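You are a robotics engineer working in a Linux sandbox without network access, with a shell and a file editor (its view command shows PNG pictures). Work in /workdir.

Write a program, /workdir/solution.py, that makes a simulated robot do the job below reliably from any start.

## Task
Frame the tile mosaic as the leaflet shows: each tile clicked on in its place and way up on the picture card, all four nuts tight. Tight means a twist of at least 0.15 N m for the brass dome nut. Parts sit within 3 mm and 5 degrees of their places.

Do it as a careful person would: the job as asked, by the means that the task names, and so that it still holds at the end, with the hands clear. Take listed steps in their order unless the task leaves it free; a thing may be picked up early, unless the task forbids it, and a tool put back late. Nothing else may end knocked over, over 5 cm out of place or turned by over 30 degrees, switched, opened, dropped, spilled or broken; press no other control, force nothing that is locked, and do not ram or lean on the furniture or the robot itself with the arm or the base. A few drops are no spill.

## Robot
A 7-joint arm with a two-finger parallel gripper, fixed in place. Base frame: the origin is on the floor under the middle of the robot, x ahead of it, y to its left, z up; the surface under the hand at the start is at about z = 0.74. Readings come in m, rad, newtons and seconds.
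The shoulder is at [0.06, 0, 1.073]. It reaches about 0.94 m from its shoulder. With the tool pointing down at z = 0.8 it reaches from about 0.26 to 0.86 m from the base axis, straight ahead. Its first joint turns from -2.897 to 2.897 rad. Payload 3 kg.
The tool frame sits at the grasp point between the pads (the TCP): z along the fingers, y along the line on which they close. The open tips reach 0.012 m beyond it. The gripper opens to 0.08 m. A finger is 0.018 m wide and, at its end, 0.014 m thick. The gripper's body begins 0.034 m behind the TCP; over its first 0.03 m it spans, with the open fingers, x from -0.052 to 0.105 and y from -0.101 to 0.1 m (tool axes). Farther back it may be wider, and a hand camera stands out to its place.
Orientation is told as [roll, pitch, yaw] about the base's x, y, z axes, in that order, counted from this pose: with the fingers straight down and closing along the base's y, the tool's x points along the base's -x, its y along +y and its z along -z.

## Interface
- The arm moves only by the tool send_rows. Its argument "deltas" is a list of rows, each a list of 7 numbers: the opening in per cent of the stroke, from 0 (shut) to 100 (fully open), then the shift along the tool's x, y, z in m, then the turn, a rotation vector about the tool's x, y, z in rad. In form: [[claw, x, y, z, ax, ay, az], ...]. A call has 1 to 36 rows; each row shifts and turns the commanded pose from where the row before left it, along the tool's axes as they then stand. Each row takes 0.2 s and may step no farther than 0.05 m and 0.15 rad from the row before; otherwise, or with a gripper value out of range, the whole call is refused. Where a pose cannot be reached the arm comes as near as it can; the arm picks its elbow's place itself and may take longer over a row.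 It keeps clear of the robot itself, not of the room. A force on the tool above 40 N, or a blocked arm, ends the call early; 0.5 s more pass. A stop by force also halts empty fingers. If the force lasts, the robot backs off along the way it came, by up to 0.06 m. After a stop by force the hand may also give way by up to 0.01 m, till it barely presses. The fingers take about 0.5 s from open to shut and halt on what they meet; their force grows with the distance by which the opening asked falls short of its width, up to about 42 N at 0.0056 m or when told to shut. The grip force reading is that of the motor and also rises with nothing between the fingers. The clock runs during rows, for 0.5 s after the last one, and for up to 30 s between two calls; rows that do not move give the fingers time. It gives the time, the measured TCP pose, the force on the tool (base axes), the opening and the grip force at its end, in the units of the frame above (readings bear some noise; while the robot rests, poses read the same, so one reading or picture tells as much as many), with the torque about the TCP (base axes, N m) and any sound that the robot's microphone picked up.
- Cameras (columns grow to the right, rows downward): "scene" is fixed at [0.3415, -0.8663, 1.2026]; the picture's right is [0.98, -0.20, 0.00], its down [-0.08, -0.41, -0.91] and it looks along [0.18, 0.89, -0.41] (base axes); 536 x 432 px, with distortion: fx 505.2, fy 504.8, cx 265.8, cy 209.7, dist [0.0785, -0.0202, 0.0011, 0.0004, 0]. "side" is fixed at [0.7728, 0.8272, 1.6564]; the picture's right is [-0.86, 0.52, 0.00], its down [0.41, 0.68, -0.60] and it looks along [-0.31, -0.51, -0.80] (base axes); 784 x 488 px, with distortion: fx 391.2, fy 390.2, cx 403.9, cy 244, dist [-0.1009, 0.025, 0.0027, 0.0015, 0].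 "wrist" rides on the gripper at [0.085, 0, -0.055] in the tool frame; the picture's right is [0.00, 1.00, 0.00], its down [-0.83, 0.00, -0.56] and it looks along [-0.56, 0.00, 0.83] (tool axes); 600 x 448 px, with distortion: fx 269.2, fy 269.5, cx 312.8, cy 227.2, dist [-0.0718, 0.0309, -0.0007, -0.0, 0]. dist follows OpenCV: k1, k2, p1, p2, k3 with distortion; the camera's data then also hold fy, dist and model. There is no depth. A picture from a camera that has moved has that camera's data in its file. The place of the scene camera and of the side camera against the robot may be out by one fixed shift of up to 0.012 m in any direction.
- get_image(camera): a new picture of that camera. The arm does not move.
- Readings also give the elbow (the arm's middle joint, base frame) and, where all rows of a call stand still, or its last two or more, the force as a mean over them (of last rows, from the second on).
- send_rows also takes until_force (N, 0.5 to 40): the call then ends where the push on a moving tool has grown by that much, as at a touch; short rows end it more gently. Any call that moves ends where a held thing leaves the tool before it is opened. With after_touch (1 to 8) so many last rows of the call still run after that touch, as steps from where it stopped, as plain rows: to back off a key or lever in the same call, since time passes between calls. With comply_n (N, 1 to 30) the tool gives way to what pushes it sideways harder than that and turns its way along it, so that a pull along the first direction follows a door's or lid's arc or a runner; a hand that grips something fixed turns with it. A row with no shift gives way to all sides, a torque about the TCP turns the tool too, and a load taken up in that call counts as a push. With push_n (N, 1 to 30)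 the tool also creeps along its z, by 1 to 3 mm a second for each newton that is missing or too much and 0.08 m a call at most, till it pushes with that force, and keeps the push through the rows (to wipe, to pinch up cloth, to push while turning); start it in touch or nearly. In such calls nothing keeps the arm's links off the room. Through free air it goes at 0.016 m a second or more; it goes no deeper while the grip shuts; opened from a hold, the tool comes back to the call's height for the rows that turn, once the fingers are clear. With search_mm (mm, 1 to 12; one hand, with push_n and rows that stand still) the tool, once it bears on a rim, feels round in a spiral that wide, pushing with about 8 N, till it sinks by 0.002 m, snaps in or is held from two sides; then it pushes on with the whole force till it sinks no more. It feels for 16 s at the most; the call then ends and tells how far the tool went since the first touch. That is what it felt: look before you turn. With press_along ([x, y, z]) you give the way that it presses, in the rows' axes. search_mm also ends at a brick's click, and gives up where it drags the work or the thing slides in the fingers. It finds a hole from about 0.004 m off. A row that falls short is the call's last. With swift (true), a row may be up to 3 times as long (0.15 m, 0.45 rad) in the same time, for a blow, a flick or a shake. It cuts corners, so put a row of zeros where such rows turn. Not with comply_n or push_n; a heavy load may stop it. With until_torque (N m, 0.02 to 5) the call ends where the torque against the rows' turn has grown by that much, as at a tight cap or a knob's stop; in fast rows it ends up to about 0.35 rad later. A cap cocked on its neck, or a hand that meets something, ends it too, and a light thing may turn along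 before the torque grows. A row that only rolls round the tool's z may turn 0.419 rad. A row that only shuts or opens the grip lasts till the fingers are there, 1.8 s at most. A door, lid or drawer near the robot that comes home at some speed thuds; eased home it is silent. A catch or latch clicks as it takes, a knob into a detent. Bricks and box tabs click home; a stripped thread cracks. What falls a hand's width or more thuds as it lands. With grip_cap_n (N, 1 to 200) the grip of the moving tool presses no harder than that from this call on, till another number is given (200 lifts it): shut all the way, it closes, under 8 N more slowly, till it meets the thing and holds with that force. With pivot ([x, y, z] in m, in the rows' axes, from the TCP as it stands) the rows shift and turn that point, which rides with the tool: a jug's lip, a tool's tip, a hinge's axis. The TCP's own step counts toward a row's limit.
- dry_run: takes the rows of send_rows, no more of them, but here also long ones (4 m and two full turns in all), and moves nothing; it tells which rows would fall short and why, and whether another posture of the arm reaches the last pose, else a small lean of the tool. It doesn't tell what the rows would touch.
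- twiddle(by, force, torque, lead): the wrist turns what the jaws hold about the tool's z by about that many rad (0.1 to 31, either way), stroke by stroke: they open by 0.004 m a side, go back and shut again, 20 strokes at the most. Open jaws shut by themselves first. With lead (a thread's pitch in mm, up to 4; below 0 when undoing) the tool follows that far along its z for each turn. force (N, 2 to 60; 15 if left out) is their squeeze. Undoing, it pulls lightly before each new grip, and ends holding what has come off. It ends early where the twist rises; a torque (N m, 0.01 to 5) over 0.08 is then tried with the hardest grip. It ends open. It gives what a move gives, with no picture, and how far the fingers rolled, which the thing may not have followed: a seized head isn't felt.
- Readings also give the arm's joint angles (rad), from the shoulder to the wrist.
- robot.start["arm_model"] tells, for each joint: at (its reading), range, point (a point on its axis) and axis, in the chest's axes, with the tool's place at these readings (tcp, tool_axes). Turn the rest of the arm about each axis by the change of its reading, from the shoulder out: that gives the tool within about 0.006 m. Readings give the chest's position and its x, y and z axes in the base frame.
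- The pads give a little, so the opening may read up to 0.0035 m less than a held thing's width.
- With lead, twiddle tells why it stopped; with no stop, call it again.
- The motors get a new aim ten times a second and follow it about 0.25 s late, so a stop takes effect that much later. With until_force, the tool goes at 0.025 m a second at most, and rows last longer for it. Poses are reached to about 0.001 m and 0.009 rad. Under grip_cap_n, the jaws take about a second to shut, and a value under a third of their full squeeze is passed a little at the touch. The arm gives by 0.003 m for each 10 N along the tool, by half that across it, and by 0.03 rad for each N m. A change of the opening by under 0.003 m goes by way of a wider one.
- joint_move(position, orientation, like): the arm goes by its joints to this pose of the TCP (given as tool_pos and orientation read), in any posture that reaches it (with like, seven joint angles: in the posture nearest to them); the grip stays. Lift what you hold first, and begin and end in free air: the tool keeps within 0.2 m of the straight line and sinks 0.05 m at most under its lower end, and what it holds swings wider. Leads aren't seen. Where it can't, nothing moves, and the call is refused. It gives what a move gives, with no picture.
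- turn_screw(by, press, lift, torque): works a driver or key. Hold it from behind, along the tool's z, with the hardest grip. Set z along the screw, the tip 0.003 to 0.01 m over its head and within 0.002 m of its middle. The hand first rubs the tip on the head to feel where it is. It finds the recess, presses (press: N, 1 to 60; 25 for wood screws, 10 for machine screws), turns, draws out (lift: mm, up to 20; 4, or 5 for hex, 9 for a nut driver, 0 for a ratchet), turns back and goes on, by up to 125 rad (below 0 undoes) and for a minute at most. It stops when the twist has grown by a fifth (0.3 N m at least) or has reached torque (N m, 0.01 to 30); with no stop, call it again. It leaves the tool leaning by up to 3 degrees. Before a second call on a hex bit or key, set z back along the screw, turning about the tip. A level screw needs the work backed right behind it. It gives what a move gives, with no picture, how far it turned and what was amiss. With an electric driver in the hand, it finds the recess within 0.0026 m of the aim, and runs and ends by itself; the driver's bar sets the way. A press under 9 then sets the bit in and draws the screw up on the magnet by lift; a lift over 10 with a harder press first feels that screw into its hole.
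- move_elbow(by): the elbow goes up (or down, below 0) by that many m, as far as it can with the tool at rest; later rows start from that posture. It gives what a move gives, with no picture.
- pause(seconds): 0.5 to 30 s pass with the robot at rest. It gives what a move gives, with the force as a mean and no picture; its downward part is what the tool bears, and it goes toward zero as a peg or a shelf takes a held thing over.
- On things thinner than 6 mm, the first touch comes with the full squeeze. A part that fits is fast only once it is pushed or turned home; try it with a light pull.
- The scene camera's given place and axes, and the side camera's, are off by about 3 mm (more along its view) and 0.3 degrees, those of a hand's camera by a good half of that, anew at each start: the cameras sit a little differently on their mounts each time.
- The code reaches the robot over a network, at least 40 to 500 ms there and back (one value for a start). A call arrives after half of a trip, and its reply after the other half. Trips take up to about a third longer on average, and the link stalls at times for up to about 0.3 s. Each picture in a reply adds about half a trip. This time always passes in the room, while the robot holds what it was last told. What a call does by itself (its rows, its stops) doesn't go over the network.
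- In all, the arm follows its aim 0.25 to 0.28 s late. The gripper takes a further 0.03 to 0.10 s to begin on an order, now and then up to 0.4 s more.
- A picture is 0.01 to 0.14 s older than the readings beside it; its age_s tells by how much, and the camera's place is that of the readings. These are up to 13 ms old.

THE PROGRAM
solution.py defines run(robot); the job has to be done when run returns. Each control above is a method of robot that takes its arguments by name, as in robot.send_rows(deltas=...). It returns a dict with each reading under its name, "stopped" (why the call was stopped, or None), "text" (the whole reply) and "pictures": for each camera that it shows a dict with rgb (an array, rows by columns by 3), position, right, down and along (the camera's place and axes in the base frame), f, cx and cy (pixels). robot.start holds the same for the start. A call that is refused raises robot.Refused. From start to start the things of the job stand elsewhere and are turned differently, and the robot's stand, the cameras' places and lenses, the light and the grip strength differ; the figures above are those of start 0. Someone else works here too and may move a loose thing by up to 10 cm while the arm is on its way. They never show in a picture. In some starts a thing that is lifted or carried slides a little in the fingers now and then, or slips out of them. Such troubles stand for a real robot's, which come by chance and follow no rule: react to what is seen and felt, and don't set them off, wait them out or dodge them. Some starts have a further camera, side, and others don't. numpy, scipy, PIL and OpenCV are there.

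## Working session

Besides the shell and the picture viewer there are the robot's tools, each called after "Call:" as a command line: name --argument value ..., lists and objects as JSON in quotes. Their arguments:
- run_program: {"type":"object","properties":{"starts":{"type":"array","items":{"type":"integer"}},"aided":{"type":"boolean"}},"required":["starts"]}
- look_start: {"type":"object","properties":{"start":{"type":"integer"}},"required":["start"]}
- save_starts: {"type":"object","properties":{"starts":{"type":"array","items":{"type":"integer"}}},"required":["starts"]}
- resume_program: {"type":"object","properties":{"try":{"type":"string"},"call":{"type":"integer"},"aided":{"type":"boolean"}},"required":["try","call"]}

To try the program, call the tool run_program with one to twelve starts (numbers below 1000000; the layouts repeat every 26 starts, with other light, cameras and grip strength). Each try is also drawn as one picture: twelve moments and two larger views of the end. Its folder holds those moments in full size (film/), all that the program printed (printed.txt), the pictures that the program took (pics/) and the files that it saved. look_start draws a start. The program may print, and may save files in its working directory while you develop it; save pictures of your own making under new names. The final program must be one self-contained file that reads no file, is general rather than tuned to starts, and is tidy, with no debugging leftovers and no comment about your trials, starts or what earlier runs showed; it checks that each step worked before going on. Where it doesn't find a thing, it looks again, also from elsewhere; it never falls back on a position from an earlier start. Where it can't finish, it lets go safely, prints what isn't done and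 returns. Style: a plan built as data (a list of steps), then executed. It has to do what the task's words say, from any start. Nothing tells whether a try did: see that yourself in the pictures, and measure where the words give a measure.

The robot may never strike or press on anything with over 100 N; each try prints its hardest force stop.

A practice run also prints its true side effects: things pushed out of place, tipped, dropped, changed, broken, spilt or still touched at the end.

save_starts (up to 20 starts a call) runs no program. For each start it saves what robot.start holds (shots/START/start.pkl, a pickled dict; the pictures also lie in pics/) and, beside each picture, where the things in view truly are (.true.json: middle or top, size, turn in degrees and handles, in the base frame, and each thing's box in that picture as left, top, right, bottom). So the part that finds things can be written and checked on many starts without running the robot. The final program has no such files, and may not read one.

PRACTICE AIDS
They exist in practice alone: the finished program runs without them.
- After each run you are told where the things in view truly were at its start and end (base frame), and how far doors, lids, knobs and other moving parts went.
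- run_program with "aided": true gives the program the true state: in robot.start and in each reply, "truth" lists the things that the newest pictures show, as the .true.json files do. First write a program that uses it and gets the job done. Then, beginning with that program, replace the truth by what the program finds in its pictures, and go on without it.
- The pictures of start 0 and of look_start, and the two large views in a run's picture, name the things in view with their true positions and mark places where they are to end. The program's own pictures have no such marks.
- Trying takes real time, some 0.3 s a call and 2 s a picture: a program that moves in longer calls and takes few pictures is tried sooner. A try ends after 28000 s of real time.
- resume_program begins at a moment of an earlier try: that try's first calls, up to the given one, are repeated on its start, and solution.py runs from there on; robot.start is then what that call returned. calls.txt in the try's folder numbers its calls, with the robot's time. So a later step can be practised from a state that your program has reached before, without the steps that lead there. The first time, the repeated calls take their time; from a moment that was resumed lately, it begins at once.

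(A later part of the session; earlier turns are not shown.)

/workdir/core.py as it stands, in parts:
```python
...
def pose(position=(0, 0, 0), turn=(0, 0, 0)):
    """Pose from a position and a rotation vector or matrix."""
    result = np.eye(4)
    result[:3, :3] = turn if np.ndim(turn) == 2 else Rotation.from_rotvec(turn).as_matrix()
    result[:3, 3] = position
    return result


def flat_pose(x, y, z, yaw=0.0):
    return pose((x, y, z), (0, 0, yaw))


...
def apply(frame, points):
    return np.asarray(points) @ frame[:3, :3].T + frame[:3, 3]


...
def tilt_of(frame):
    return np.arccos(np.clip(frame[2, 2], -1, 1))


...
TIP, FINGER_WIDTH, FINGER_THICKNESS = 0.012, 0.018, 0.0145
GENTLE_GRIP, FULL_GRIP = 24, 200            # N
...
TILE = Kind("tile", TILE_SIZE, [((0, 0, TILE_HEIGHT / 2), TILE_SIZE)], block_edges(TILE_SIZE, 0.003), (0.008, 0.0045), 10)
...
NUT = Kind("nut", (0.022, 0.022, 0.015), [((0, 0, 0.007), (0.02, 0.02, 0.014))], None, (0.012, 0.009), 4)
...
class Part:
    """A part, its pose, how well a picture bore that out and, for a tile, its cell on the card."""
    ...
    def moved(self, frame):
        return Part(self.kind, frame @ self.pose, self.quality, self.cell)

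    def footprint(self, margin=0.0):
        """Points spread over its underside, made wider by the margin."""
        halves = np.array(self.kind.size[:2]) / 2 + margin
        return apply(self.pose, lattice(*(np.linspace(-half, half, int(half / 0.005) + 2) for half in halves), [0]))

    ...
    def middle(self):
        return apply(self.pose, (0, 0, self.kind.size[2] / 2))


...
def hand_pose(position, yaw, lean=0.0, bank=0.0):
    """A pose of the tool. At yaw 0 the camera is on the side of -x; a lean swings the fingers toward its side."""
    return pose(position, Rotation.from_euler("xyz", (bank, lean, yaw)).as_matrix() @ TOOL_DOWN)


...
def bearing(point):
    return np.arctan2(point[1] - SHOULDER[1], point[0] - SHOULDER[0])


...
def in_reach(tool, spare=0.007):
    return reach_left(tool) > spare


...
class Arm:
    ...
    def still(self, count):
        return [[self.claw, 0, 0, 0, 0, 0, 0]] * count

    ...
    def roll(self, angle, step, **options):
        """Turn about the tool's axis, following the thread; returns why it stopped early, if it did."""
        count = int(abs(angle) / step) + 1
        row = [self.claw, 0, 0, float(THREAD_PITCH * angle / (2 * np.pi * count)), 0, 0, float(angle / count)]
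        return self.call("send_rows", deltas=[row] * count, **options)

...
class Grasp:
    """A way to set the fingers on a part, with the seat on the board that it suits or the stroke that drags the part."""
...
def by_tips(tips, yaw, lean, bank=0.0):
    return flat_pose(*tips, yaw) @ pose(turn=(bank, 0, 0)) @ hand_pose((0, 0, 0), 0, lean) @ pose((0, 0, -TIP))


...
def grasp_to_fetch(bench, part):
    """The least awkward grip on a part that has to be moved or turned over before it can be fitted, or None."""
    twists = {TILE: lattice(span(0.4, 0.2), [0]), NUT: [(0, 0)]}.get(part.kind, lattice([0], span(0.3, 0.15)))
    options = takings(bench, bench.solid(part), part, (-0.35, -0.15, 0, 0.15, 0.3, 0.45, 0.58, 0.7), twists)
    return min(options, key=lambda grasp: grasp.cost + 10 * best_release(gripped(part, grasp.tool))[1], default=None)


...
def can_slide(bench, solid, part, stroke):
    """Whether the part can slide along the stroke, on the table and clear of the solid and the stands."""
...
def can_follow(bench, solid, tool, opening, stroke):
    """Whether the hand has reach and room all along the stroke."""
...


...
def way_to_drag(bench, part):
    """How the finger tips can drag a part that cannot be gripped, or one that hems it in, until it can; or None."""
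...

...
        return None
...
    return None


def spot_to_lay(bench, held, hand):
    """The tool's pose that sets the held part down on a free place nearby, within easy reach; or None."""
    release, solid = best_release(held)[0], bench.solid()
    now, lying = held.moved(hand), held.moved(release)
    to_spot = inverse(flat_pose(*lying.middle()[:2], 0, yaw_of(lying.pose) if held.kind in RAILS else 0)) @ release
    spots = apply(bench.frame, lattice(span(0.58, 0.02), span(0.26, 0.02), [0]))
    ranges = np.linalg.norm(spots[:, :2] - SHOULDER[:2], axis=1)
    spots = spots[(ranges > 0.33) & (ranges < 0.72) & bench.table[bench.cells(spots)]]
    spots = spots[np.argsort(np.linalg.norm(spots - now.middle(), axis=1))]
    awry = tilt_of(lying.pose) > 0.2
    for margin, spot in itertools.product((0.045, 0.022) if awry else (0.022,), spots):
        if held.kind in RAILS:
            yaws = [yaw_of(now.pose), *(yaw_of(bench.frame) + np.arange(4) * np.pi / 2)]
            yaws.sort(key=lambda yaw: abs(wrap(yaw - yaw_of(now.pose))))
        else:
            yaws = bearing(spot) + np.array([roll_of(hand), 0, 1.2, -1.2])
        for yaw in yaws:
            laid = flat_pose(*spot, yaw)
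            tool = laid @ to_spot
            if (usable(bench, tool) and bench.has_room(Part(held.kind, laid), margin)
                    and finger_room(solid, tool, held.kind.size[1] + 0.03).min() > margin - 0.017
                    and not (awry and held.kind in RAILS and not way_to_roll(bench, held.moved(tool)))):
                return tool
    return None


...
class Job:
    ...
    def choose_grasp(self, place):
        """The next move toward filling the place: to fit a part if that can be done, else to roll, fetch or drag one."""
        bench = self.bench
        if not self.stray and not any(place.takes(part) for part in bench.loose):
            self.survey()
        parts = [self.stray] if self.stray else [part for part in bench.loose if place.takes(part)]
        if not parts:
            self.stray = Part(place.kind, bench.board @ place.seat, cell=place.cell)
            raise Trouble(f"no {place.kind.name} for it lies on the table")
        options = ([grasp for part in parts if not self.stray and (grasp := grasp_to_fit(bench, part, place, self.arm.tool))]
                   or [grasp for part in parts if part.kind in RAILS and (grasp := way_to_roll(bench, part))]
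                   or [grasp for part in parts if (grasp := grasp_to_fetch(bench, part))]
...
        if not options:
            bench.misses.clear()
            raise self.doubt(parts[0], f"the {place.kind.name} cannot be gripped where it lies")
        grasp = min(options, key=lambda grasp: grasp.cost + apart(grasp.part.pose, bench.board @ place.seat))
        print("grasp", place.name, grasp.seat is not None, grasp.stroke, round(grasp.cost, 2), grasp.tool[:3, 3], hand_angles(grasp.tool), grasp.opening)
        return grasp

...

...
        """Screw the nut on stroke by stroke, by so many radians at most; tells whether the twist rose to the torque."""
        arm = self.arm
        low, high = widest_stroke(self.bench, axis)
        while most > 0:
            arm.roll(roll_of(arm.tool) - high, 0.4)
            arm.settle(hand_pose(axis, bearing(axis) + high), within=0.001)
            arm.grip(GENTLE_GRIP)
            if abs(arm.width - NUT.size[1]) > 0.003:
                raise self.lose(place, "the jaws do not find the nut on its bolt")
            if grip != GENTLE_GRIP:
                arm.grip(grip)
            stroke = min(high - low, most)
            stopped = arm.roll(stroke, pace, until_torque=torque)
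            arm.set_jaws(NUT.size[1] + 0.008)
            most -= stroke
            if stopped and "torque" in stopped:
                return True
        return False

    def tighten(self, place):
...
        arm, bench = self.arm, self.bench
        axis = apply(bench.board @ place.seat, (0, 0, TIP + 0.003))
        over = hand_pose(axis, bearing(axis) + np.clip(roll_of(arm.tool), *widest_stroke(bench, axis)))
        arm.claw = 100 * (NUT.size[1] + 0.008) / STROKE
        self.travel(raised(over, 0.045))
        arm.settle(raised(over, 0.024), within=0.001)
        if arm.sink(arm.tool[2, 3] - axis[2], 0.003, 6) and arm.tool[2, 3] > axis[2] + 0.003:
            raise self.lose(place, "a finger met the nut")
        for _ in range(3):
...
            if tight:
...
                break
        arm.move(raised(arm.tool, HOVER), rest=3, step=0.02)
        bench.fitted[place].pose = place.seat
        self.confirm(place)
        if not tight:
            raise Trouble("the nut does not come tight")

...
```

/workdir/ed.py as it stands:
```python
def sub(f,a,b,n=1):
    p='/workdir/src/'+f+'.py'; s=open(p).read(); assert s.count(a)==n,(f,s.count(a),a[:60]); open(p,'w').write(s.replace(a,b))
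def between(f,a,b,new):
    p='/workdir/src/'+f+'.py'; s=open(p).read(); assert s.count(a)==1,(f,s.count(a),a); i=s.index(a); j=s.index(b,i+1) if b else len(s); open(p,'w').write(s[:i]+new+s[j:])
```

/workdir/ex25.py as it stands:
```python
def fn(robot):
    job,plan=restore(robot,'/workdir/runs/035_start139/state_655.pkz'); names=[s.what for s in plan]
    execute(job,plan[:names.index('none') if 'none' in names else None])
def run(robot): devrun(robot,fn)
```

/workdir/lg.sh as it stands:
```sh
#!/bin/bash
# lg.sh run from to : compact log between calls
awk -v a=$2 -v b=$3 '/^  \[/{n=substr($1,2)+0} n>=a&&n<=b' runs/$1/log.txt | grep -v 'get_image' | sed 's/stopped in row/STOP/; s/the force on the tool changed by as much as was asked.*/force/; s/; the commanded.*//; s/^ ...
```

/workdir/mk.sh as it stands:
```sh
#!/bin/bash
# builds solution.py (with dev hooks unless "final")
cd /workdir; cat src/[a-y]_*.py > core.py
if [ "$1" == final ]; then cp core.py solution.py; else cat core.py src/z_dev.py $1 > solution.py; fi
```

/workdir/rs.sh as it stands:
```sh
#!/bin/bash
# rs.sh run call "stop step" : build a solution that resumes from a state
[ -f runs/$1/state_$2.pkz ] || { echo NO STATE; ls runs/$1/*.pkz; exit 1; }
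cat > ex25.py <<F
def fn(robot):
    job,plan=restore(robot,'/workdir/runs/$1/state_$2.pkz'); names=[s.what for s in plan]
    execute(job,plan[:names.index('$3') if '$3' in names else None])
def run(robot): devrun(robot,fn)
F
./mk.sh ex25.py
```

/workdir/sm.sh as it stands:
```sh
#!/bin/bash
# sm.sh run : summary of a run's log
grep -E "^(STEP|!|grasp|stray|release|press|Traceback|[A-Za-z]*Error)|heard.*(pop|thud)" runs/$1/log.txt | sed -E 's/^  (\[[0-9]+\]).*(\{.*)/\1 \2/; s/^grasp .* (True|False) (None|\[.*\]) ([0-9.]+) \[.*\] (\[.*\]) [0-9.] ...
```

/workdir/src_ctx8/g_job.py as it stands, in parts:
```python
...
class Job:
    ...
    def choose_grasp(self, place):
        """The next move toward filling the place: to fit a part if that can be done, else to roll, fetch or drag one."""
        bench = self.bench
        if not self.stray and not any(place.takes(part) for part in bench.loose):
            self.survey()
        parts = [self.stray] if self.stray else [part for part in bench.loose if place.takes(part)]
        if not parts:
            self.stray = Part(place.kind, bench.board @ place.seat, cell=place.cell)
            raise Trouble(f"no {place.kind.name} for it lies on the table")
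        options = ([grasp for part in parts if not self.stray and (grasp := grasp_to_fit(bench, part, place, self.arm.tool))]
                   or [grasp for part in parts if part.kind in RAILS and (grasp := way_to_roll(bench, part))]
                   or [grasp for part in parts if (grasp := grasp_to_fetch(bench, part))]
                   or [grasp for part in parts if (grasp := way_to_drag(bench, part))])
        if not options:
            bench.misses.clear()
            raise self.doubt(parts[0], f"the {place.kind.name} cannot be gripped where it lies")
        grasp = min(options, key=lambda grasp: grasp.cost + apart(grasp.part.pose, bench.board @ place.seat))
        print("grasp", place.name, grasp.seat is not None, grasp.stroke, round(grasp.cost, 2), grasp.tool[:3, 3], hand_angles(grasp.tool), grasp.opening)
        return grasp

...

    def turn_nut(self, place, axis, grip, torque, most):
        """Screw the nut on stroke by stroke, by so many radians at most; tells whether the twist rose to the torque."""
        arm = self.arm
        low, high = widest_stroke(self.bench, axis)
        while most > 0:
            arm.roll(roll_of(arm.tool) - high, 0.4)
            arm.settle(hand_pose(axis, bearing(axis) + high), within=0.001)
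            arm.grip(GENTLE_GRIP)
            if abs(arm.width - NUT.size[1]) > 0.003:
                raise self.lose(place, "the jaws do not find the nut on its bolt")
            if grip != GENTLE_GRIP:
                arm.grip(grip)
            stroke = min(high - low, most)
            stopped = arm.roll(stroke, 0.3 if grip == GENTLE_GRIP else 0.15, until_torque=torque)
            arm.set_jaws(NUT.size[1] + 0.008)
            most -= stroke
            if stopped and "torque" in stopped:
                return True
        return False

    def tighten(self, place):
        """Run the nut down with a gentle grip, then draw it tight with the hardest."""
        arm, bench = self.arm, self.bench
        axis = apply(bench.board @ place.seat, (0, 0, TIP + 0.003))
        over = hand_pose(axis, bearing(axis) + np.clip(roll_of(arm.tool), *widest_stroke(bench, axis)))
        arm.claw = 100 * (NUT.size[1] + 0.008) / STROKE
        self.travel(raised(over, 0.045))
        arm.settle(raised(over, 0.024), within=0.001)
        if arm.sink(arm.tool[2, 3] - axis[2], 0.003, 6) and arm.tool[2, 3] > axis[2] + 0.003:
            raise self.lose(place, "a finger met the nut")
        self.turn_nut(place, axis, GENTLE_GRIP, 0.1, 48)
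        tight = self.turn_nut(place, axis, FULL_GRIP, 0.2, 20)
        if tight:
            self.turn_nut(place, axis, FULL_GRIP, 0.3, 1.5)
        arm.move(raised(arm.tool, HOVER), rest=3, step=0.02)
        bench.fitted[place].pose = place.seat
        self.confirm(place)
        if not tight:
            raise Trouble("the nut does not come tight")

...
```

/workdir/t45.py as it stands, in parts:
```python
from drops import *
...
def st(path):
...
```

```bash
cd /workdir; cp -r src src_ctx8; python3 - <<'E'
from ed import *
sub('g_job','''    def turn_nut(self, place, axis, grip, torque, most):
        """Screw the nut on stroke by stroke, by so many radians at most; tells whether the twist rose to the torque."""''','''    def turn_nut(self, place, axis, grip, torque, most, pace):
        """Screw the nut on stroke by stroke, by so many radians at most; tells whether the twist rose to the torque."""''')
sub('g_job','''arm.roll(stroke, 0.3 if grip == GENTLE_GRIP else 0.15, until_torque=torque)''','''arm.roll(stroke, pace, until_torque=torque)''')
sub('g_job','''        """Run the nut down with a gentle grip, then draw it tight with the hardest."""''','''        """Run the nut down with a gentle grip till it withstands two slow pulls with the hardest, then draw it tighter still."""''')
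sub('g_job','''        self.turn_nut(place, axis, GENTLE_GRIP, 0.1, 48)
        tight = self.turn_nut(place, axis, FULL_GRIP, 0.2, 20)
        if tight:
            self.turn_nut(place, axis, FULL_GRIP, 0.3, 1.5)
''','''        for _ in range(3):
            self.turn_nut(place, axis, GENTLE_GRIP, 0.1, 48, pace=0.3)
            tight = all(self.turn_nut(place, axis, FULL_GRIP, 0.2, 3, pace=0.15) for _ in range(2))
            if tight:
                # Jaws that slide round the nut in a slow pull take it further in a brisk one.
                if not self.turn_nut(place, axis, FULL_GRIP, 0.3, 1.5, pace=0.15):
                    self.turn_nut(place, axis, FULL_GRIP, 0.3, 6, pace=0.41)
                break
''')
sub('f_grasp','''def spot_to_lay(bench, held, hand):''','''def way_to_draw_near(bench, part):
    """How the finger tips, leaning far out, can draw a part that lies at the end of the arm's reach nearer; or None."""
    solid, inward = bench.solid(part), bearing(part.middle()) + np.pi
    if in_reach(hand_pose(part.middle(), inward)) or tilt_of(part.pose) > 0.1:
        return None
    spots = sorted(part.moved(pose((0, 0, part.kind.size[2]))).footprint(-0.008),
                   key=lambda spot: np.linalg.norm(spot - part.middle()))
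    for length, veer in itertools.product((0.06, 0.03), (0, 0.5, -0.5, 1, -1)):
        stroke = apply(flat_pose(0, 0, 0, inward + veer), (length, 0, 0))
        for spot in spots if can_slide(bench, solid, part, stroke) else ():
            tool = by_tips(spot, inward, 0.7) @ pose((FINGER_WIDTH / 2, 0, 0))
            if can_follow(bench, solid, tool, 0, stroke):
                return Grasp(part, tool, 0.0, 0.0, stroke=stroke)
    return None


def spot_to_lay(bench, held, hand):''')
sub('g_job','''                   or [grasp for part in parts if (grasp := way_to_drag(bench, part))])''','''                   or [grasp for part in parts if (grasp := way_to_drag(bench, part) or way_to_draw_near(bench, part))])''')
E
./mk.sh; cat > t62.py <<'E'
from t45 import *
import time
eye,b,places,s=st('runs/038_start218/state_126.pkz')
print(s['stray'] and s['stray'][0], [(p.kind.name,p.cell) for p in b.loose])
eye,b,places,s=st('runs/038_start218/state_112.pkz')
tile=[p for p in b.loose if p.cell==7][0]
b.table[:]=st('runs/038_start218/state_138.pkz')[1].table
for kind in (TILE,NUT):
  for r in np.arange(.84,.925,.01):
    row=''
    for yaw in np.radians([0,15,30,45,60,75] if kind is TILE else [0]):
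        az=-.03; b.loose.remove(tile); tile=Part(kind,flat_pose(.06+r*np.cos(az),r*np.sin(az),b.frame[2,3],yaw),1,7); b.loose.append(tile)
        row+=' F' if grasp_to_fetch(b,tile) else ' D' if way_to_drag(b,tile) else ' N' if (g:=way_to_draw_near(b,tile)) else ' -'
        if row[-1]=='N': row+=f'{np.linalg.norm(g.stroke)*100:.0f}'
    print(kind.name,round(r,2),row)
E
time python3 t62.py
```

```text
None []
tile 0.84  F F F F F F
tile 0.85  F F F F F F
tile 0.86  F F F F F F
tile 0.87  F F F F F F
tile 0.88  F F F F F F
tile 0.89  F F F F F F
tile 0.9  F F N6 N6 N6 F
tile 0.91  - - - - - -
tile 0.92  - - - - - -
nut 0.84  F
nut 0.85  F
nut 0.86  F
nut 0.87  F
nut 0.88  F
nut 0.89  -
nut 0.9  -
nut 0.91  -
nut 0.92  -
real	1m3.339s
user	1m23.398s
sys	0m0.176s
```

```bash
cd /workdir && ./rs.sh 038_start218 118 none; echo ok
```

```text
ok
```

Call:
resume_program --try "038_start218" --call 118

```text
start 218: the program ran to its end; ended at 2574 s after 915 calls; force stops 0; side effects: none; picture: runs/043_start218/film.png
truly, at the start (base frame, m): long frame rail middle [0.365, 0.224, 0.75], turned -43.0 degrees; short frame rail middle [0.455, 0.532, 0.75], turned 44.0 degrees; long frame rail middle [0.517, 0.153, 0.75], turned -42.0 degrees; short frame rail middle [0.756, 0.113, 0.75], turned 52.0 degrees; brass dome nut middle [0.403, 0.568, 0.747], turned -54.0 degrees; brass dome nut middle [0.296, 0.388, 0.747], turned -114.0 degrees; brass dome nut middle [0.757, -0.01, 0.747], turned 64.0 degrees; brass dome nut middle [0.86, 0.124, 0.747], turned 114.0 degrees; red poured tile middle [0.812, 0.066, 0.746], turned 168.0 degrees; orange poured tile middle [0.321, 0.488, 0.746], turned 110.0 degrees; yellow poured tile middle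 [0.677, -0.087, 0.746], turned -49.0 degrees; green poured tile middle [0.413, 0.647, 0.746], turned 18.0 degrees; teal poured tile middle [0.311, 0.695, 0.746], turned 65.0 degrees; purple poured tile middle [0.734, -0.155, 0.746], turned -115.0 degrees; pink poured tile middle [0.182, 0.454, 0.746], turned -23.0 degrees; white poured tile middle [0.911, -0.002, 0.746], turned -139.0 degrees
truly, at the end (base frame, m): long frame rail middle [0.643, 0.36, 0.762], turned -45.0 degrees; short frame rail middle [0.453, 0.43, 0.762], turned 45.0 degrees; long frame rail middle [0.523, 0.24, 0.762], turned -45.0 degrees; short frame rail middle [0.713, 0.17, 0.762], turned 45.0 degrees; brass dome nut middle [0.652, 0.11, 0.779], turned -7.0 degrees; brass dome nut middle [0.393, 0.37, 0.779], turned -170.0 degrees; brass dome nut middle [0.773, 0.23, 0.779], turned 50.0 degrees; brass dome nut middle [0.513, 0.49, 0.779], turned 63.0 degrees; red poured tile middle [0.513, 0.417, 0.764], turned -45.0 degrees; orange poured tile middle [0.56, 0.37, 0.764], turned -45.0 degrees; yellow poured tile middle [0.606, 0.323, 0.764], turned -45.0 degrees; green poured tile middle [0.653, 0.277, 0.764], turned -45.0 degrees; teal poured tile middle [0.699, 0.23, 0.764], turned -45.0 degrees; purple poured tile middle [0.466, 0.37, 0.764], turned -45.0 degrees; pink poured tile middle [0.513, 0.323, 0.764], turned -45.0 degrees; white poured tile middle [0.559, 0.277, 0.764], turned -45.0 degrees
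! click on tile 3 of the bottom row: the arm fell short (out of reach)
! click on tile 2 of the bottom row: the part has slipped from the jaws
! click on tile 2 of the bottom row: the part has slipped from the jaws
! click on tile 2 of the bottom row: the part has slipped from the jaws
! put on the bottom right nut: the part has slipped from the jaws
! put on the bottom right nut: the part has slipped from the jaws
! put on the top left nut: the part has slipped from the jaws
! put on the top left nut: a finger met something beside the nut
! put on the top left nut: the part has slipped from the jaws
! The mosaic is framed.
```

```bash
cd /workdir; ./sm.sh 043_start218 150 | head -70; ./lg.sh 043_start218 8 22 200 | cut -c1-200; python3 t60.py '043*'
```

```text
STEP click on tile 3 of the bottom row 0
 g False [-0.06 0.0018 0. ] 0.0 [3.1119 0.7 0. ]
! click on tile 3 of the bottom row: the arm fell short (out of reach)
STEP click on tile 3 of the bottom row 16
 g False None 1.55 [2.2293 0.7 0. ]
stray 0.95 [ 360.6445 -179.4177 6.3084] 0.01 False True
STEP click on tile 2 of the bottom row 66
 g True None 1.28 [2.7354 0. 0. ]
! click on tile 2 of the bottom row: the part has slipped from the jaws
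STEP click on tile 2 of the bottom row 74
stray 0.96 [-285.6029 -79.1249 6.383 ] 3.13 False False
 g False None 1.0 [ 0.0076 -0.35 0.0115]
stray 0.98 [-380.5471 -160.4443 25.0678] 1.57 False False
 g False None 0.7 [-1.8556 -0.35 -0.0027]
! click on tile 2 of the bottom row: the part has slipped from the jaws
STEP click on tile 2 of the bottom row 121
stray 0.98 [-381.1168 -158.9758 25.0693] 1.57 False False
 g False None 0.7 [-1.8524 -0.35 0.0018]
stray 0.87 [-378.7175 -160.6756 8.2396] 3.07 False False
 g False None 1.52 [ 2.4777 -0.3499 -0.0215]
stray 0.98 [-377.4054 -162.893 25.0467] 1.57 False False
 g False None 0.7 [-1.8832 -0.35 -0.0009]
stray 0.86 [-378.3335 -159.0253 9.9399] 3.03 False False
 g False None 1.07 [ 0.9296 -0.3486 -0.0933]
stray 0.89 [-380.2734 -163.2138 25.0567] 1.56 False False
 g False None 0.7 [-2.3454 -0.35 -0.0002]
stray 0.85 [-379.0106 -160.0051 7.7259] 3.07 False False
 g False None 1.5 [ 2.4707 -0.35 -0.0016]
stray 0.98 [-380.2506 -160.9893 25.0617] 1.57 False False
 g False None 0.7 [ 1.2676 -0.35 0.0022]
! click on tile 2 of the bottom row: the part has slipped from the jaws
STEP click on tile 2 of the bottom row 261
stray 0.92 [-403.2654 -157.1484 6.9392] 0.03 False True
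 g True None 1.32 [2.4094 0. 0. ]
release 0.0036531618079745443 0.0037
press 8 9
STEP click on tile 4 of the bottom row 290
 g True None 1.35 [1.573 0. 0. ]
release 0.00470162129271929 0.0047
press 9 10
STEP lay the top rail 316
 g True None 0.78 [-0.725 0. 0. ]
release 0.010861992844763616 0.0286
STEP lay the bottom rail 336
 g True None 0.57 [-0.7368 0. 0. ]
release 0.011749148530804662 0.0294
STEP lay the left rail 353
 g True None 0.54 [0.7745 0. 0. ]
release 0.01161336194510779 0.0194
STEP lay the right rail 377
 g True None 0.55 [0.913 0. 0. ]
release 0.010796366322120771 0.0186
STEP put on the bottom right nut 548
! put on the bottom right nut: the part has slipped from the jaws
STEP put on the bottom right nut 554
stray 0.95 [-304.824 62.3689 7.4969] 3.11 False False
 g False None 0.71 [-1.8597 -0.35 -0.0141]
stray 0.99 [-303.3376 62.1666 10.9116] 1.58 False False
 g False None 0.42 [ 2.2232 -0.15 0.0102]
stray 0.94 [-307.0143 61.287 7.6148] 0.01 False True
! put on the bottom right nut: the part has slipped from the jaws
STEP put on the bottom right nut 613
stray 0.9 [ 54.1808 -145.8998 7.6281] 0.01 False True
STEP put on the top left nut 707
 g False None 0.3 [-0.4347 -0.15 -0. ]
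! put on the top left nut: the part has slipped from the jaws
STEP put on the top left nut 713
stray 0.95 [309.8054 107.1406 8.4338] 0.09 False True
 g False None 0.7 [ 0.6347 -0.35 0. ]
stray 0.88 [262.2825 -2.0652 7.4991] 3.13 False False
grasp tile 3 of the bottom row False [-0.06    0.0018  0.    ] 0.0 [ 0.9416 -0.0368  0.767 ] [3.1119 0.7    0.    ] 0.0
[9] n=30 claw=80.0 sum=[ 540.7 -244.8  608.2] | t 294.8 [0.9391 -0.0364 0.8368] [-0.002 0.696 3.109] F [0.54 -0.48 0.16] M [-0.01 0.0 0.0] w 0.0799  
close 0.88 [-0.2942 -1.0108  0.    ]
[11] n=5 claw=0.0 sum=[-27.7   1.6  36.6] | t 297.6 [0.9394 -0.0368 0.793] [-0.002 0.705 3.119] F [0.0 -0.13 -0.24] M [-0.02 -0.02 0.02] w 0.0169  
[12] n=3 claw=0.0 sum=[0.2 1.2 2.9] | t 299.0 [0.9419 -0.0391 0.7912] [0.007 0.7 3.124] F [-0.06 -0.48 0.02] M [-0.04 0.04 -0.01] w 0.0002  
[13] n=3 claw=0.0 sum=[-0.6 -1.1 -0.2] | t 300.4 [0.9415 -0.0379 0.7915] [0.0 0.693 3.13] F [-0.46 0.03 -0.28] M [-0.01 0.01 -0.02] w 0.0002  
[14] until_force=3 n=17 claw=0.0 sum=[-20.4  -0.   24.6] | t 304.2 [0.941 -0.0368 0.7672] [0.002 0.693 3.13] F [0.0 0.1 0.1] M [-0.01 0.03 0.0] w 0.0002 STOP 15: force
[15] push_n=6 n=22 claw=0.0 sum=[-46.2  -1.  -38.3] | t 309.3 [0.8938 -0.0386 0.7668] [-0.004 0.71 3.124] F [4.3 -0.8 15.7] M [-0.11 -0.05 0.06] w 0.0002  
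[16] n=4 claw=0.0 sum=[ 48.9  -0.2 -56.9] | t 310.9 [0.8911 -0.0355 0.8302] [0.0 0.696 3.126] F [0.7 -0.3 0.1] M [-0.03 0.03 0.01] w 0.0002  
! click on tile 3 of the bottom row: the arm fell short (out of reach)
STEP click on tile 3 of the bottom row 16
[17] n=1 claw=6.2 sum=[0. 0. 0.] | t 312.1 [0.8913 -0.0359 0.8304] [0.0 0.698 3.126] F [-0.07 -0.02 0.08] M [0.01 0.01 0.01] w 0.0059  
grasp tile 3 of the bottom row False None 1.55 [ 0.9037 -0.0233  0.757 ] [2.2293 0.7    0.    ] 0.068
[18] n=11 claw=80.0 sum=[  5.7 -16.    2.8] | t 316.0 [0.904 -0.0246 0.8316] [-0.003 0.695 2.227] F [-0.29 0.03 0.01] M [-0.02 -0.02 -0.04] w 0.0801  
close 0.88 [-0.4913  0.7315  0.    ]
[20] n=5 claw=68.0 sum=[-34.1  -0.6  37.5] | t 318.2 [0.903 -0.023 0.7806] [0.002 0.702 2.229] F [-0.43 -0.08 -0.04] M [0.01 -0.01 0.02] w 0.068  
[21] until_force=6 n=8 claw=68.0 sum=[-15.3  -0.   18.1] | t 320.6 [0.903 -0.022 0.7576] [0.0 0.702 2.229] F [-0.3 -0.8 -0.4] M [0.0 0.02 0.0] w 0.068  
[22] grip_cap_n=24 n=1 claw=0.0 sum=[0. 0. 0.] | t 322.8 [0.9029 -0.0223 0.7575] [0.002 0.702 2.229] F [0.05 0.0 -0.07] M [0.03 0.01 0.01] w 0.0495  
4
4 0.1S 0.2S 0.2S 0.3S
total turn pct [33.849   33.92265 34.21725 34.4095  35.005   36.2674  36.583  ]
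043_start218 bottom left nut 33.8 0.1:33.3S 0.2:0.4S 0.2:0.1S 0.3:0.1S
043_start218 top right nut 36.6 0.1:35.5S 0.2:0.3S 0.2:0.4S 0.3:0.4S
043_start218 bottom right nut 34.5 0.1:33.9S 0.2:0.2S 0.2:0.1S 0.3:0.2S
043_start218 top left nut 34.3 0.1:33.9S 0.2:0.2S 0.2:0.1S 0.3:0.2S
```

```bash
cd /workdir && cat src/e_stray.py; ./lg.sh 043_start218 121 176 200 | grep -v "get_image" | cut -c1-175
```

```text
# ---------------------------------------------------------------- finding a part that has fallen

def spot_strays(bench, views, kind, point):
    """Rough poses, the likeliest first, of parts of this kind near the point, at any height and any way up."""
    near = np.linalg.norm(plane(bench.frame, bench.XS, bench.YS, 0)[..., :2] - point[:2], axis=-1) < 0.14 + kind.size[0] / 2
    near &= bench.YS[:, None] < bench.stand_foot + 0.01
    relief, spotted = bench.relief(), []
    for top in np.arange(0.011, 0.056, 0.012 if kind in RAILS else 0.005):
        rgbs, tints, sights = map(np.array, zip(*(bench.resample(view, top) for view in views)))
        free = (sights.sum(0) >= min(2, len(views))) & (relief < top - 0.005) & near

        def agreed(layers):
            return (layers * sights).sum(0) / np.maximum(sights.sum(0), 1)

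        def add(spots, depth, turn=(0, 0, 0)):
            for *_, row, column, yaw, score in spots:
                frame = bench.frame @ flat_pose(bench.XS[0] + CELL * column, bench.YS[0] + CELL * row,
                                                max(top, 2 * depth) - depth - kind.size[2] / 2, yaw)
                spotted.append(Part(kind, frame, score).turned(turn))

        if kind is NUT:
            add(spot_nuts(agreed(brassiness(tints)) ** 2, free, 0.25, 0.7), 0.004)
        elif kind is TILE:
            field = agreed(np.array([edge_field(rgb) for rgb in rgbs]))
            add(spot_outlines(field, free, TILE_SIDE, TILE_SIDE), TILE_HEIGHT / 2)
            if top > TILE_SIDE - 0.003:
                add(spot_outlines(field, free, TILE_SIDE, TILE_HEIGHT), TILE_SIDE / 2, (np.pi / 2, 0, 0))
        else:
            add(spot_rails(agreed(brownness(tints)), free, [kind]), RAIL_HEIGHT / 2)
    return sorted(spotted, key=lambda part: -part.quality)


def ways_up(part):
    """The ways in which a part that was spotted from above may lie."""
    eighths = np.arange(8) * np.pi / 4
    if part.kind is NUT:
        return [part] + [part.turned(np.pi / 2 * np.array([np.cos(a), np.sin(a), 0])) for a in eighths]
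    if part.kind is TILE:
        return [part] + [part.turned(0.25 * np.array([np.cos(a), np.sin(a), 0])) for a in eighths[::2]]
    return [part.turned((a, 0, 0)) for a in eighths]


def shows_thread(views, nut):
    """Whether the middle of the nut's top is much darker than its rim."""
    points = apply(nut.pose, [(radius * np.cos(a), radius * np.sin(a), NUT.size[2])
                              for radius, a in zip([0] + [0.0066] * 12, np.arange(13) * np.pi / 6)])
    light = np.array([view.colours(points, 0.001)[0].sum(1) for view in views if view.sees(points[:1])])
    return len(light) > 0 and np.median(light[:, 0] / np.median(light[:, 1:], axis=1)) < 0.7


def brass_contrast(bench, views, nut):
    """By how much the nut's middle is more like brass than what lies round it; on the yellow tile that is little."""
    x, y, z = apply(inverse(bench.frame), nut.middle())
    radii = np.hypot(bench.XS - x, bench.YS[:, None] - y)
    layers = [brassiness(bench.resample(view, z)[1]) for view in views if view.sees(nut.middle())]
    return np.mean([brass[radii < 0.007].mean() - brass[np.abs(radii - 0.018) < 0.003].mean() for brass in layers] or 0)


def identified(matcher, views, tile):
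    """The tile with the cell and the axes that its pattern shows. If it shows none, it lies face down and has no cell."""
    best, likeness = None, np.zeros((len(matcher.YAWS), len(STUDS)))
    for side, view in itertools.product((tile, tile.turned((np.pi, 0, 0))), views):
        if view.sees(side.middle()) and unit(view.camera[:3, 3] - side.middle()) @ side.pose[:3, 2] > 0.25:
            seen = matcher.face(view, side)
            if seen.max() > likeness.max():
                best, likeness = side, seen
    yaw, cell = np.unravel_index(likeness.argmax(), likeness.shape)
    print('   face', cell, round(likeness.max(), 2))
    if likeness.max() < 0.62:
        return tile.turned((np.pi, 0, 0))
    quarters = np.round(matcher.YAWS[yaw] / (np.pi / 2))
    return Part(TILE, best.turned((0, 0, quarters * np.pi / 2)).pose, tile.quality, cell)


def is_possible(bench, others, part):
    """Whether the part keeps out of the table, the jig, the board, the stands and the other parts."""
    solid = [(bench.frame @ pose(centre), np.array(size) / 2) for centre, size in [BOARD_BLOCK, *CLEATS]]
    solid += [block for other in others for block in other.solid()]
    core = part.core()
    return (core[:, 2].min() > bench.frame[2, 3] and distance_to(solid, core).min() > 0
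            and bench.stand_clearance(part.middle()) > 0.002)


def locate_stray(bench, views, stray):
    """The part that fell, measured where it now lies; None if the views do not show it."""
    kind, others, found = stray.kind, bench.parts(), []

    def merit(part):
        return part.quality - apart(part.pose, stray.pose) + (0.06 if kind is NUT and tilt_of(part.pose) < 0.5 else 0)

    def fitted(guess):
        close = [other for other in others if distance_to(other.solid(), guess.footprint()).min() < 0.04]
        part = max((measure(views, way, LOOSE, close, (0.006, 0.004, 0.003, 0.002, 0.001)) for way in ways_up(guess)), key=merit)
        if kind is NUT and part.quality > 0.55:
            part.quality -= 0.3 * (1 - brass_contrast(bench, views, part))
        return part

    for guess in spot_strays(bench, views, kind, stray.middle())[:4 if kind in RAILS else 20]:
        if not any(np.linalg.norm(guess.middle() - part.middle()) < 0.012 and part.quality > 0.75 for part in found):
            found.append(fitted(guess))
    found.sort(key=merit, reverse=True)
    for part in sorted(found + [fitted(part) for part in found[:2]], key=merit, reverse=True):
        if part.quality < 0.55 or bench.doubts(part) >= 3 or not is_possible(bench, others, part):
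            continue
        print('  ', np.round(apply(inverse(bench.frame), part.middle()) * 1e3), round(tilt_of(part.pose), 2), round(part.quality, 2))
        if kind is NUT and tilt_of(part.pose) < 0.8 and shows_thread(views, part):
            part = part.turned((np.pi, 0, 0))
        elif kind is TILE:
            part = identified(bench.matcher, views, part)
            if part.cell is None and part.quality > 0.72:
                part.cell = stray.cell
        if part.cell == stray.cell:
            gap = part.corners()[:, 2].min() - bench.frame[2, 3]
            return part.moved(pose((0, 0, -gap))) if gap < 0.004 else part
        if part.cell is not None:
            others.append(part)
    return None


[121] n=6 claw=0.0 sum=[-21.1  -0.  -58.3] | t 598.7 [0.2019 0.4579 0.8514] [-0.002 -0.346 -1.866] F [-0.1 0.2 0.3] M [0.03 -0.03 0.0] w 0.0092 STOP 6: the held thing left the
! click on tile 2 of the bottom row: the part has slipped from the jaws
STEP click on tile 2 of the bottom row 121
[122] n=1 claw=15.2 sum=[0. 0. 0.] | t 599.9 [0.2021 0.4584 0.8515] [-0.002 -0.346 -1.866] F [-0.08 -0.06 -0.11] M [-0.03 -0.01 0.01] w 0.0149  
[123] n=36 claw=80.0 sum=[ -1.8  -1.5 -64.8] | t 608.0 [0.2133 0.4526 0.9156] [0.0 0.155 0.126] F [-0.3 -0.2 -1.5] M [-0.02 -0.01 0.04] w 0.0797  
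[124] n=6 claw=80.0 sum=[ 0.  -0.5 -5.5] | t 610.0 [0.2133 0.4513 0.9217] [-0.002 0.197 -0.23] F [-0.09 -0.29 -0.14] M [0.04 -0.01 -0.01] w 0.0797  
[126] n=16 claw=80.0 sum=[ 0.3 16.6 -0.1] | t 614.4 [0.2063 0.4683 0.9212] [0.005 0.201 1.267] F [-0.25 0.01 0.29] M [-0.02 -0.01 0.05] w 0.0797  
[128] n=16 claw=80.0 sum=[ 1.3 18.1 -0.3] | t 618.8 [0.1879 0.4603 0.9222] [0.002 0.204 2.773] F [0.06 -0.03 0.0] M [0.01 -0.02 -0.01] w 0.0797  
[130] n=16 claw=80.0 sum=[ 1.  17.4  0.6] | t 623.3 [0.1953 0.4413 0.9217] [0.0 0.204 -2.009] F [-0.07 -0.02 0.27] M [0.0 0.0 0.03] w 0.0797  
 [-381. -159.   25.] 1.58 0.98
 face 6 0.51
stray 0.98 [-381.1168 -158.9758   25.0693] 1.57 False False
grasp tile 2 of the bottom row False None 0.7 [0.2021 0.4605 0.7933] [-1.8524 -0.35    0.0018] 0.068
[132] n=8 claw=80.0 sum=[21.  -0.8 52.4] | t 635.0 [0.2016 0.4614 0.8688] [0.0 -0.349 -1.85] F [-0.26 -0.01 0.33] M [-0.02 0.02 0.0] w 0.0797  
close 0.99 [-0.02   -0.0308  0.    ]
[134] n=5 claw=68.0 sum=[16.9  0.7 48.6] | t 637.2 [0.2028 0.4598 0.8173] [0.0 -0.351 -1.859] F [0.38 0.39 -0.59] M [-0.01 0.04 0.01] w 0.068  
[135] until_force=6 n=8 claw=68.0 sum=[ 8.2 -0.  22.5] | t 639.7 [0.2028 0.4589 0.7929] [0.0 -0.351 -1.859] F [0.7 0.1 0.4] M [0.04 0.02 -0.01] w 0.068  
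[136] grip_cap_n=24 n=1 claw=0.0 sum=[0. 0. 0.] | t 641.8 [0.2023 0.4593 0.7931] [0.0 -0.349 -1.859] F [-0.02 -0.09 -0.09] M [0.02 0.0 0.02] w 0.0494  
[137] n=6 claw=0.0 sum=[-21.2  -0.  -58.3] | t 643.8 [0.2013 0.4602 0.8552] [0.0 -0.351 -1.859] F [0.2 0.0 -0.3] M [-0.01 0.04 0.02] w 0.0494  
[138] n=23 claw=0.0 sum=[-18.2 -15.1  19.4] | t 649.2 [0.1806 0.4708 0.8253] [0.0 0.953 2.476] F [0.23 -0.05 -0.06] M [-0.01 -0.01 0.03] w 0.0494  
held tile [ 0.2853 -0.1518 -0.5055] [-0.4629 -7.432   0.7805] 0.97 0.97
[140] until_force=3 n=15 claw=0.0 sum=[-45.6   0.   32.4] | t 653.4 [0.1814 0.4706 0.7708] [0.0 0.953 2.468] F [0.5 -0.3 -0.5] M [-0.01 0.01 0.0] w 0.0494  
[141] until_force=3 n=12 claw=0.0 sum=[-11.7   0.    8.3] | t 656.9 [0.1817 0.4709 0.7564] [0.0 0.953 2.468] F [0.3 -0.3 0.5] M [-0.01 -0.05 -0.02] w 0.0494 STOP 12: force
release 0.0 0.0
[142] n=1 claw=79.4 sum=[0. 0. 0.] | t 658.1 [0.1817 0.4708 0.7564] [0.0 0.953 2.468] F [-0.13 0.25 0.19] M [0.01 0.02 -0.01] w 0.0795  
[143] n=12 claw=79.4 sum=[ 61.1   0.  -43.4] | t 661.3 [0.1824 0.4703 0.8316] [0.0 0.953 2.468] F [0.06 -0.4 0.21] M [0.0 0.03 0.02] w 0.0795  
[144] n=26 claw=79.4 sum=[ 49.1 -27.1 -67. ] | t 667.3 [0.2135 0.4517 0.9215] [0.004 0.201 -0.232] F [0.35 -0.04 0.29] M [0.01 0.03 -0.02] w 0.0795  
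[146] n=16 claw=79.4 sum=[-0.4 15.9 -0.4] | t 671.8 [0.2078 0.4679 0.9226] [0.007 0.208 1.27] F [0.05 -0.06 0.03] M [0.0 -0.01 0.01] w 0.0795  
[148] n=16 claw=79.4 sum=[ 0.5 18.1  1. ] | t 676.2 [0.1897 0.4602 0.9213] [-0.003 0.204 2.77] F [-0.01 -0.12 -0.19] M [-0.03 0.01 -0.02] w 0.0795  
[150] n=16 claw=79.4 sum=[ 0.8 17.1 -0.4] | t 680.6 [0.1956 0.4416 0.9219] [0.0 0.203 -2.011] F [0.04 -0.46 -0.4] M [-0.01 -0.03 0.01] w 0.0795  
 [-379. -161.    6.] 0.07 0.87
 face 7 0.33
stray 0.87 [-378.7175 -160.6756    8.2396] 3.07 False False
grasp tile 2 of the bottom row False None 1.52 [0.2156 0.4422 0.7585] [ 2.4777 -0.3499 -0.0215] 0.068
[152] n=19 claw=80.0 sum=[21.6  5.3 85.9] | t 696.1 [0.2162 0.4418 0.8339] [-0.016 -0.348 2.473] F [0.02 -0.25 -0.11] M [-0.02 0.0 0.01] w 0.0795  
close 1.0 [ 2.3409 -1.4518  0.    ]
[154] n=5 claw=68.0 sum=[19.5  0.4 47.6] | t 698.5 [0.2183 0.4414 0.7819] [-0.026 -0.347 2.487] F [-0.01 -0.07 -0.41] M [0.01 0.0 -0.02] w 0.0672  
[155] until_force=6 n=8 claw=68.0 sum=[ 8.   0.6 22. ] | t 700.9 [0.2173 0.4425 0.7573] [-0.026 -0.347 2.487] F [0.2 0.6 -0.1] M [-0.01 0.0 -0.01] w 0.0672  
[156] grip_cap_n=24 n=1 claw=0.0 sum=[0. 0. 0.] | t 703.2 [0.2173 0.4424 0.7574] [-0.026 -0.347 2.487] F [0.01 -0.03 0.24] M [-0.01 0.02 0.03] w 0.0493  
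[157] n=6 claw=0.0 sum=[-21.1  -1.5 -58.3] | t 705.2 [0.2169 0.4422 0.8202] [-0.024 -0.347 2.487] F [-0.7 0.6 -0.5] M [-0.01 -0.02 0.04] w 0.0493  
[158] n=20 claw=0.0 sum=[-11.7   4.6 -27.1] | t 710.0 [0.2037 0.4625 0.8435] [0.019 1.197 1.286] F [-0.1 -0.25 -0.18] M [0.01 0.0 0.01] w 0.0493  
held tile [-2.7052  0.2876  3.7561] [ -0.6987 -83.3038   0.6705] 0.38 0.95
[160] until_force=3 n=13 claw=0.0 sum=[-48.1  -0.4  18.9] | t 714.1 [0.2046 0.4618 0.7927] [0.019 1.197 1.286] F [-0.8 -0.2 -0.2] M [-0.02 0.02 -0.03] w 0.0493  
[161] until_force=3 n=16 claw=0.0 sum=[-17.3  -0.1   6.8] | t 716.4 [0.2039 0.4615 0.7858] [0.018 1.198 1.285] F [-0.3 -0.2 0.5] M [0.01 -0.03 0.01] w 0.0493 STOP 8: force
release 0.0 0.0
[162] n=1 claw=79.3 sum=[0. 0. 0.] | t 717.6 [0.2039 0.4621 0.7857] [0.018 1.198 1.285] F [0.03 0.2 0.07] M [-0.03 0.0 -0.01] w 0.0793  
[163] n=12 claw=79.3 sum=[ 69.8   0.5 -27.3] | t 720.8 [0.2034 0.4619 0.8605] [0.018 1.198 1.285] F [-0.33 0.08 0.05] M [-0.02 -0.01 0.03] w 0.0793  
[164] n=18 claw=79.3 sum=[ 37.7 -15.2 -42.7] | t 726.0 [0.2129 0.4491 0.9233] [0.004 0.199 -0.229] F [0.1 0.25 0.06] M [0.01 0.0 0.0] w 0.0793  
[166] n=16 claw=79.3 sum=[ 0.9 15.5  1.7] | t 730.5 [0.2038 0.4625 0.9211] [0.002 0.206 1.272] F [0.11 0.02 0.39] M [-0.03 -0.04 -0.02] w 0.0793  
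[168] n=16 claw=79.3 sum=[ 0.2 15.9 -0.7] | t 735.0 [0.1882 0.4566 0.9216] [0.0 0.206 2.766] F [0.01 -0.07 -0.31] M [0.0 0.0 -0.01] w 0.0793  
[170] n=16 claw=79.3 sum=[ 0.3 17.2 -0.2] | t 739.5 [0.1938 0.4382 0.9214] [-0.003 0.201 -2.011] F [0.07 -0.12 0.13] M [0.01 -0.02 0.0] w 0.0793  
 [-377. -163.   25.] 1.58 0.98
 face 6 0.42
stray 0.98 [-377.4054 -162.893    25.0467] 1.57 False False
grasp tile 2 of the bottom row False None 0.7 [0.2021 0.4551 0.7933] [-1.8832 -0.35   -0.0009] 0.068
[172] n=8 claw=80.0 sum=[19.5  1.4 52.1] | t 753.1 [0.2022 0.4547 0.8691] [0.002 -0.351 -1.882] F [-0.01 0.08 -0.22] M [-0.05 -0.03 -0.01] w 0.0793  
close 1.0 [0.1614 0.2667 0.    ]
[174] n=5 claw=68.0 sum=[18.4 -0.1 48.4] | t 755.4 [0.203 0.4571 0.8164] [0.002 -0.349 -1.89] F [-0.15 0.21 -0.15] M [-0.01 0.01 0.0] w 0.0675  
[175] n=3 claw=68.0 sum=[-2.1 -0.1 -0.2] | t 756.8 [0.2016 0.4553 0.8175] [-0.007 -0.347 -1.887] F [0.02 -0.25 0.02] M [-0.03 0.01 -0.02] w 0.0675  
[176] until_force=6 n=9 claw=68.0 sum=[ 8.2  0.2 22.8] | t 759.4 [0.2013 0.4538 0.7942] [-0.007 -0.347 -1.887] F [0.1 -0.2 0.6] M [0.0 -0.01 -0.02] w 0.0675  
```

```bash
cd /workdir; grep -n "class TileMatcher" -A75 src/c_spot.py; for f in runs/0[2-4]*/log.txt; do grep -B1 -E "^stray .* 1\.[3-7][0-9]* False False" $f | grep -A1 face | grep -v '^--' | paste - - | sed "s|^|${f:5:12} |" | cut -c1-120; done; python3 pic.py 043_start218:125:200,60,420,260 043_start218:127:200,60,420,260 043_start218:129:200,60,420,260 043_start218:131:200,60,420,260 043_start218:133:150,60,480,360
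```

```text
95:class TileMatcher:
96-    """Compares patches of a top-down resampling with the card's cells, turned every way."""
97-    REACH = 16
98-    YAWS = np.radians(np.arange(0, 360, 6))
99-    HUE_SHARE = 0.45    # how much of a patch's mean colour counts beside its pattern
100-
101-    def __init__(self, cells):
102-        offsets = lattice(span(self.REACH, 1), span(self.REACH, 1))[:, ::-1]
103-        middle = (len(cells[0]) - 1) / 2
104-        masks, patterns = [], []
105-        for yaw in self.YAWS:
106-            local = offsets @ flat_pose(0, 0, 0, yaw)[:2, :2]
107-            mask = np.abs(local).max(1) < middle - 0.4
108-            turned = np.array([read_pixels(np.sqrt(cell), middle + local * (1, -1)) for cell in cells])
109-            means = turned[:, mask].mean(1, keepdims=True)
110-            masks.append(mask)
111-            patterns.append(((turned - means) * mask[:, None]).reshape(len(cells), -1))
112-        self.masks, self.patterns = np.float32(masks), np.float32(patterns)
113-        self.counts = self.masks.sum(1)
114-        self.hues = self.hue(np.array([np.sqrt(cell).mean((0, 1)) for cell in cells]))
115-        self.norms = np.sqrt((self.patterns ** 2).sum(2) / self.counts[:, None] + (self.hues ** 2).sum(1))
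116-
117-    def hue(self, colour):
118-        return self.HUE_SHARE * (colour - colour.mean(-1, keepdims=True))
119-
120-    def compare(self, rgb, rows, columns):
121-        """Likeness, up to 1, of the patches round these raster points, by point, yaw and cell."""
122-        padded = np.pad(np.sqrt(np.maximum(rgb, 0)), [(self.REACH, self.REACH)] * 2 + [(0, 0)], "edge")
123-        windows = np.lib.stride_tricks.sliding_window_view(padded, (2 * self.REACH + 1,) * 2, (0, 1))
124-        patches = windows[rows, columns].reshape(len(rows), 3, -1)
125-        means = (patches @ self.masks.T / self.counts).transpose(0, 2, 1)
126-        variance = (patches ** 2).sum(1) @ self.masks.T / self.counts - (means ** 2).sum(2)
127-        product = patches.transpose(0, 2, 1).reshape(len(rows), -1) @ self.patterns.reshape(-1, patches[0].size).T
128-        product = product.reshape(len(rows), len(self.YAWS), -1) / self.counts[:, None] + self.hue(means) @ self.hues.T
129-        norms = np.sqrt(np.maximum(variance, 0) + (self.hue(means) ** 2).sum(2) + 0.3)
130-        return product / norms[..., None] / self.norms
131-
132-    def spot(self, rgb, allowed):
133-        """(row, column, yaw, likeness, cell) of every tile in the allowed part of the raster."""
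134-        roots = np.sqrt(np.maximum(rgb, 0))
135-        busy = (box_mean(roots ** 2, 13) - box_mean(roots, 13) ** 2).sum(-1) > 1.0
136-        rows, columns = 2 * np.array(np.nonzero((busy & allowed)[::2, ::2]))
137-        score = np.zeros(allowed.shape, np.float32)
138-        for start in range(0, len(rows), 2000):
139-            chunk = rows[start:start + 2000], columns[start:start + 2000]
140-            score[chunk] = self.compare(rgb, *chunk).max((1, 2))
141-        for row, column in peaks(score, 0.62, 7):
142-            near = np.clip(lattice(span(2, 1), span(2, 1)).astype(int) + (row, column), 0, np.array(score.shape) - 1)
143-            likeness = self.compare(rgb, *near.T)
144-            best, yaw, cell = np.unravel_index(likeness.argmax(), likeness.shape)
145-            yield *near[best], self.YAWS[yaw], likeness.max(), cell
146-
147-    def face(self, view, tile):
148-        """Likeness, by yaw and cell, of what the view shows where the tile's face should be."""
149-        steps = span(self.REACH * CELL, CELL)
150-        rgb, _ = view.colours(plane(tile.pose, steps, steps, TILE_HEIGHT), CELL)
151-        return self.compare(rgb, [self.REACH], [self.REACH])[0]
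152-
153-    def contradicts(self, view, tile):
154-        """Whether the view plainly shows another tile at this one's pose, or shows it another way up."""
155-        likeness = self.face(view, tile)
156-        return likeness.max() > max(0.7, likeness[[-1, 0, 1], tile.cell].max() + 0.08)
157-
158-
159-def brownness(tints):
160-    brown = np.exp(-(((tints[..., 0] - 0.29) / 0.19) ** 2 + ((tints[..., 1] - 0.25) / 0.3) ** 2) ** 2)
161-    return brown * (tints[..., 2] < -0.12)
162-
163-
164-def spot_rails(brown, seen, kinds=RAILS):
165-    """(kind, row, column, yaw, score) of the bars in a raster of brownness."""
166-    brown = np.float32(brown * seen)
167-    labels = cv2.connectedComponents(cv2.dilate(np.uint8(box_mean(brown, 5) > 0.6), disc(5)))[1]
168-    for label in range(1, labels.max() + 1):
169-        spots = np.argwhere(labels == label)
170-        middle, reach = (spots.min(0) + spots.max(0)) / 2, int(np.hypot(*np.ptp(spots, axis=0)) / 2) + 10
020_start107    face 6 6 0.64 0.64	stray 4 [-90.2943 -49.366   37.8666] 1.57 False False
035_start137    face 0 0.0	stray 0.92 [337.6792 -78.451   25.1386] 1.58 False False
038_start214    face 0 0.0	stray 0.89 [-301.2614 -200.255    25.0374] 1.57 False False
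038_start214    face 0 0.0	stray 0.87 [-281.3386 -200.5112   25.0229] 1.57 False False
038_start228    face 0 0.0	stray 0.94 [-360.7427 -117.6734   25.0241] 1.57 False False
043_start218    face 6 0.5	stray 0.98 [-380.5471 -160.4443   25.0678] 1.57 False False
043_start218    face 6 0.51	stray 0.98 [-381.1168 -158.9758   25.0693] 1.57 False False
043_start218    face 6 0.42	stray 0.98 [-377.4054 -162.893    25.0467] 1.57 False False
043_start218    face 7 0.35	stray 0.89 [-380.2734 -163.2138   25.0567] 1.56 False False
043_start218    face 6 0.69	stray 0.98 [-380.2506 -160.9893   25.0617] 1.57 False False
```

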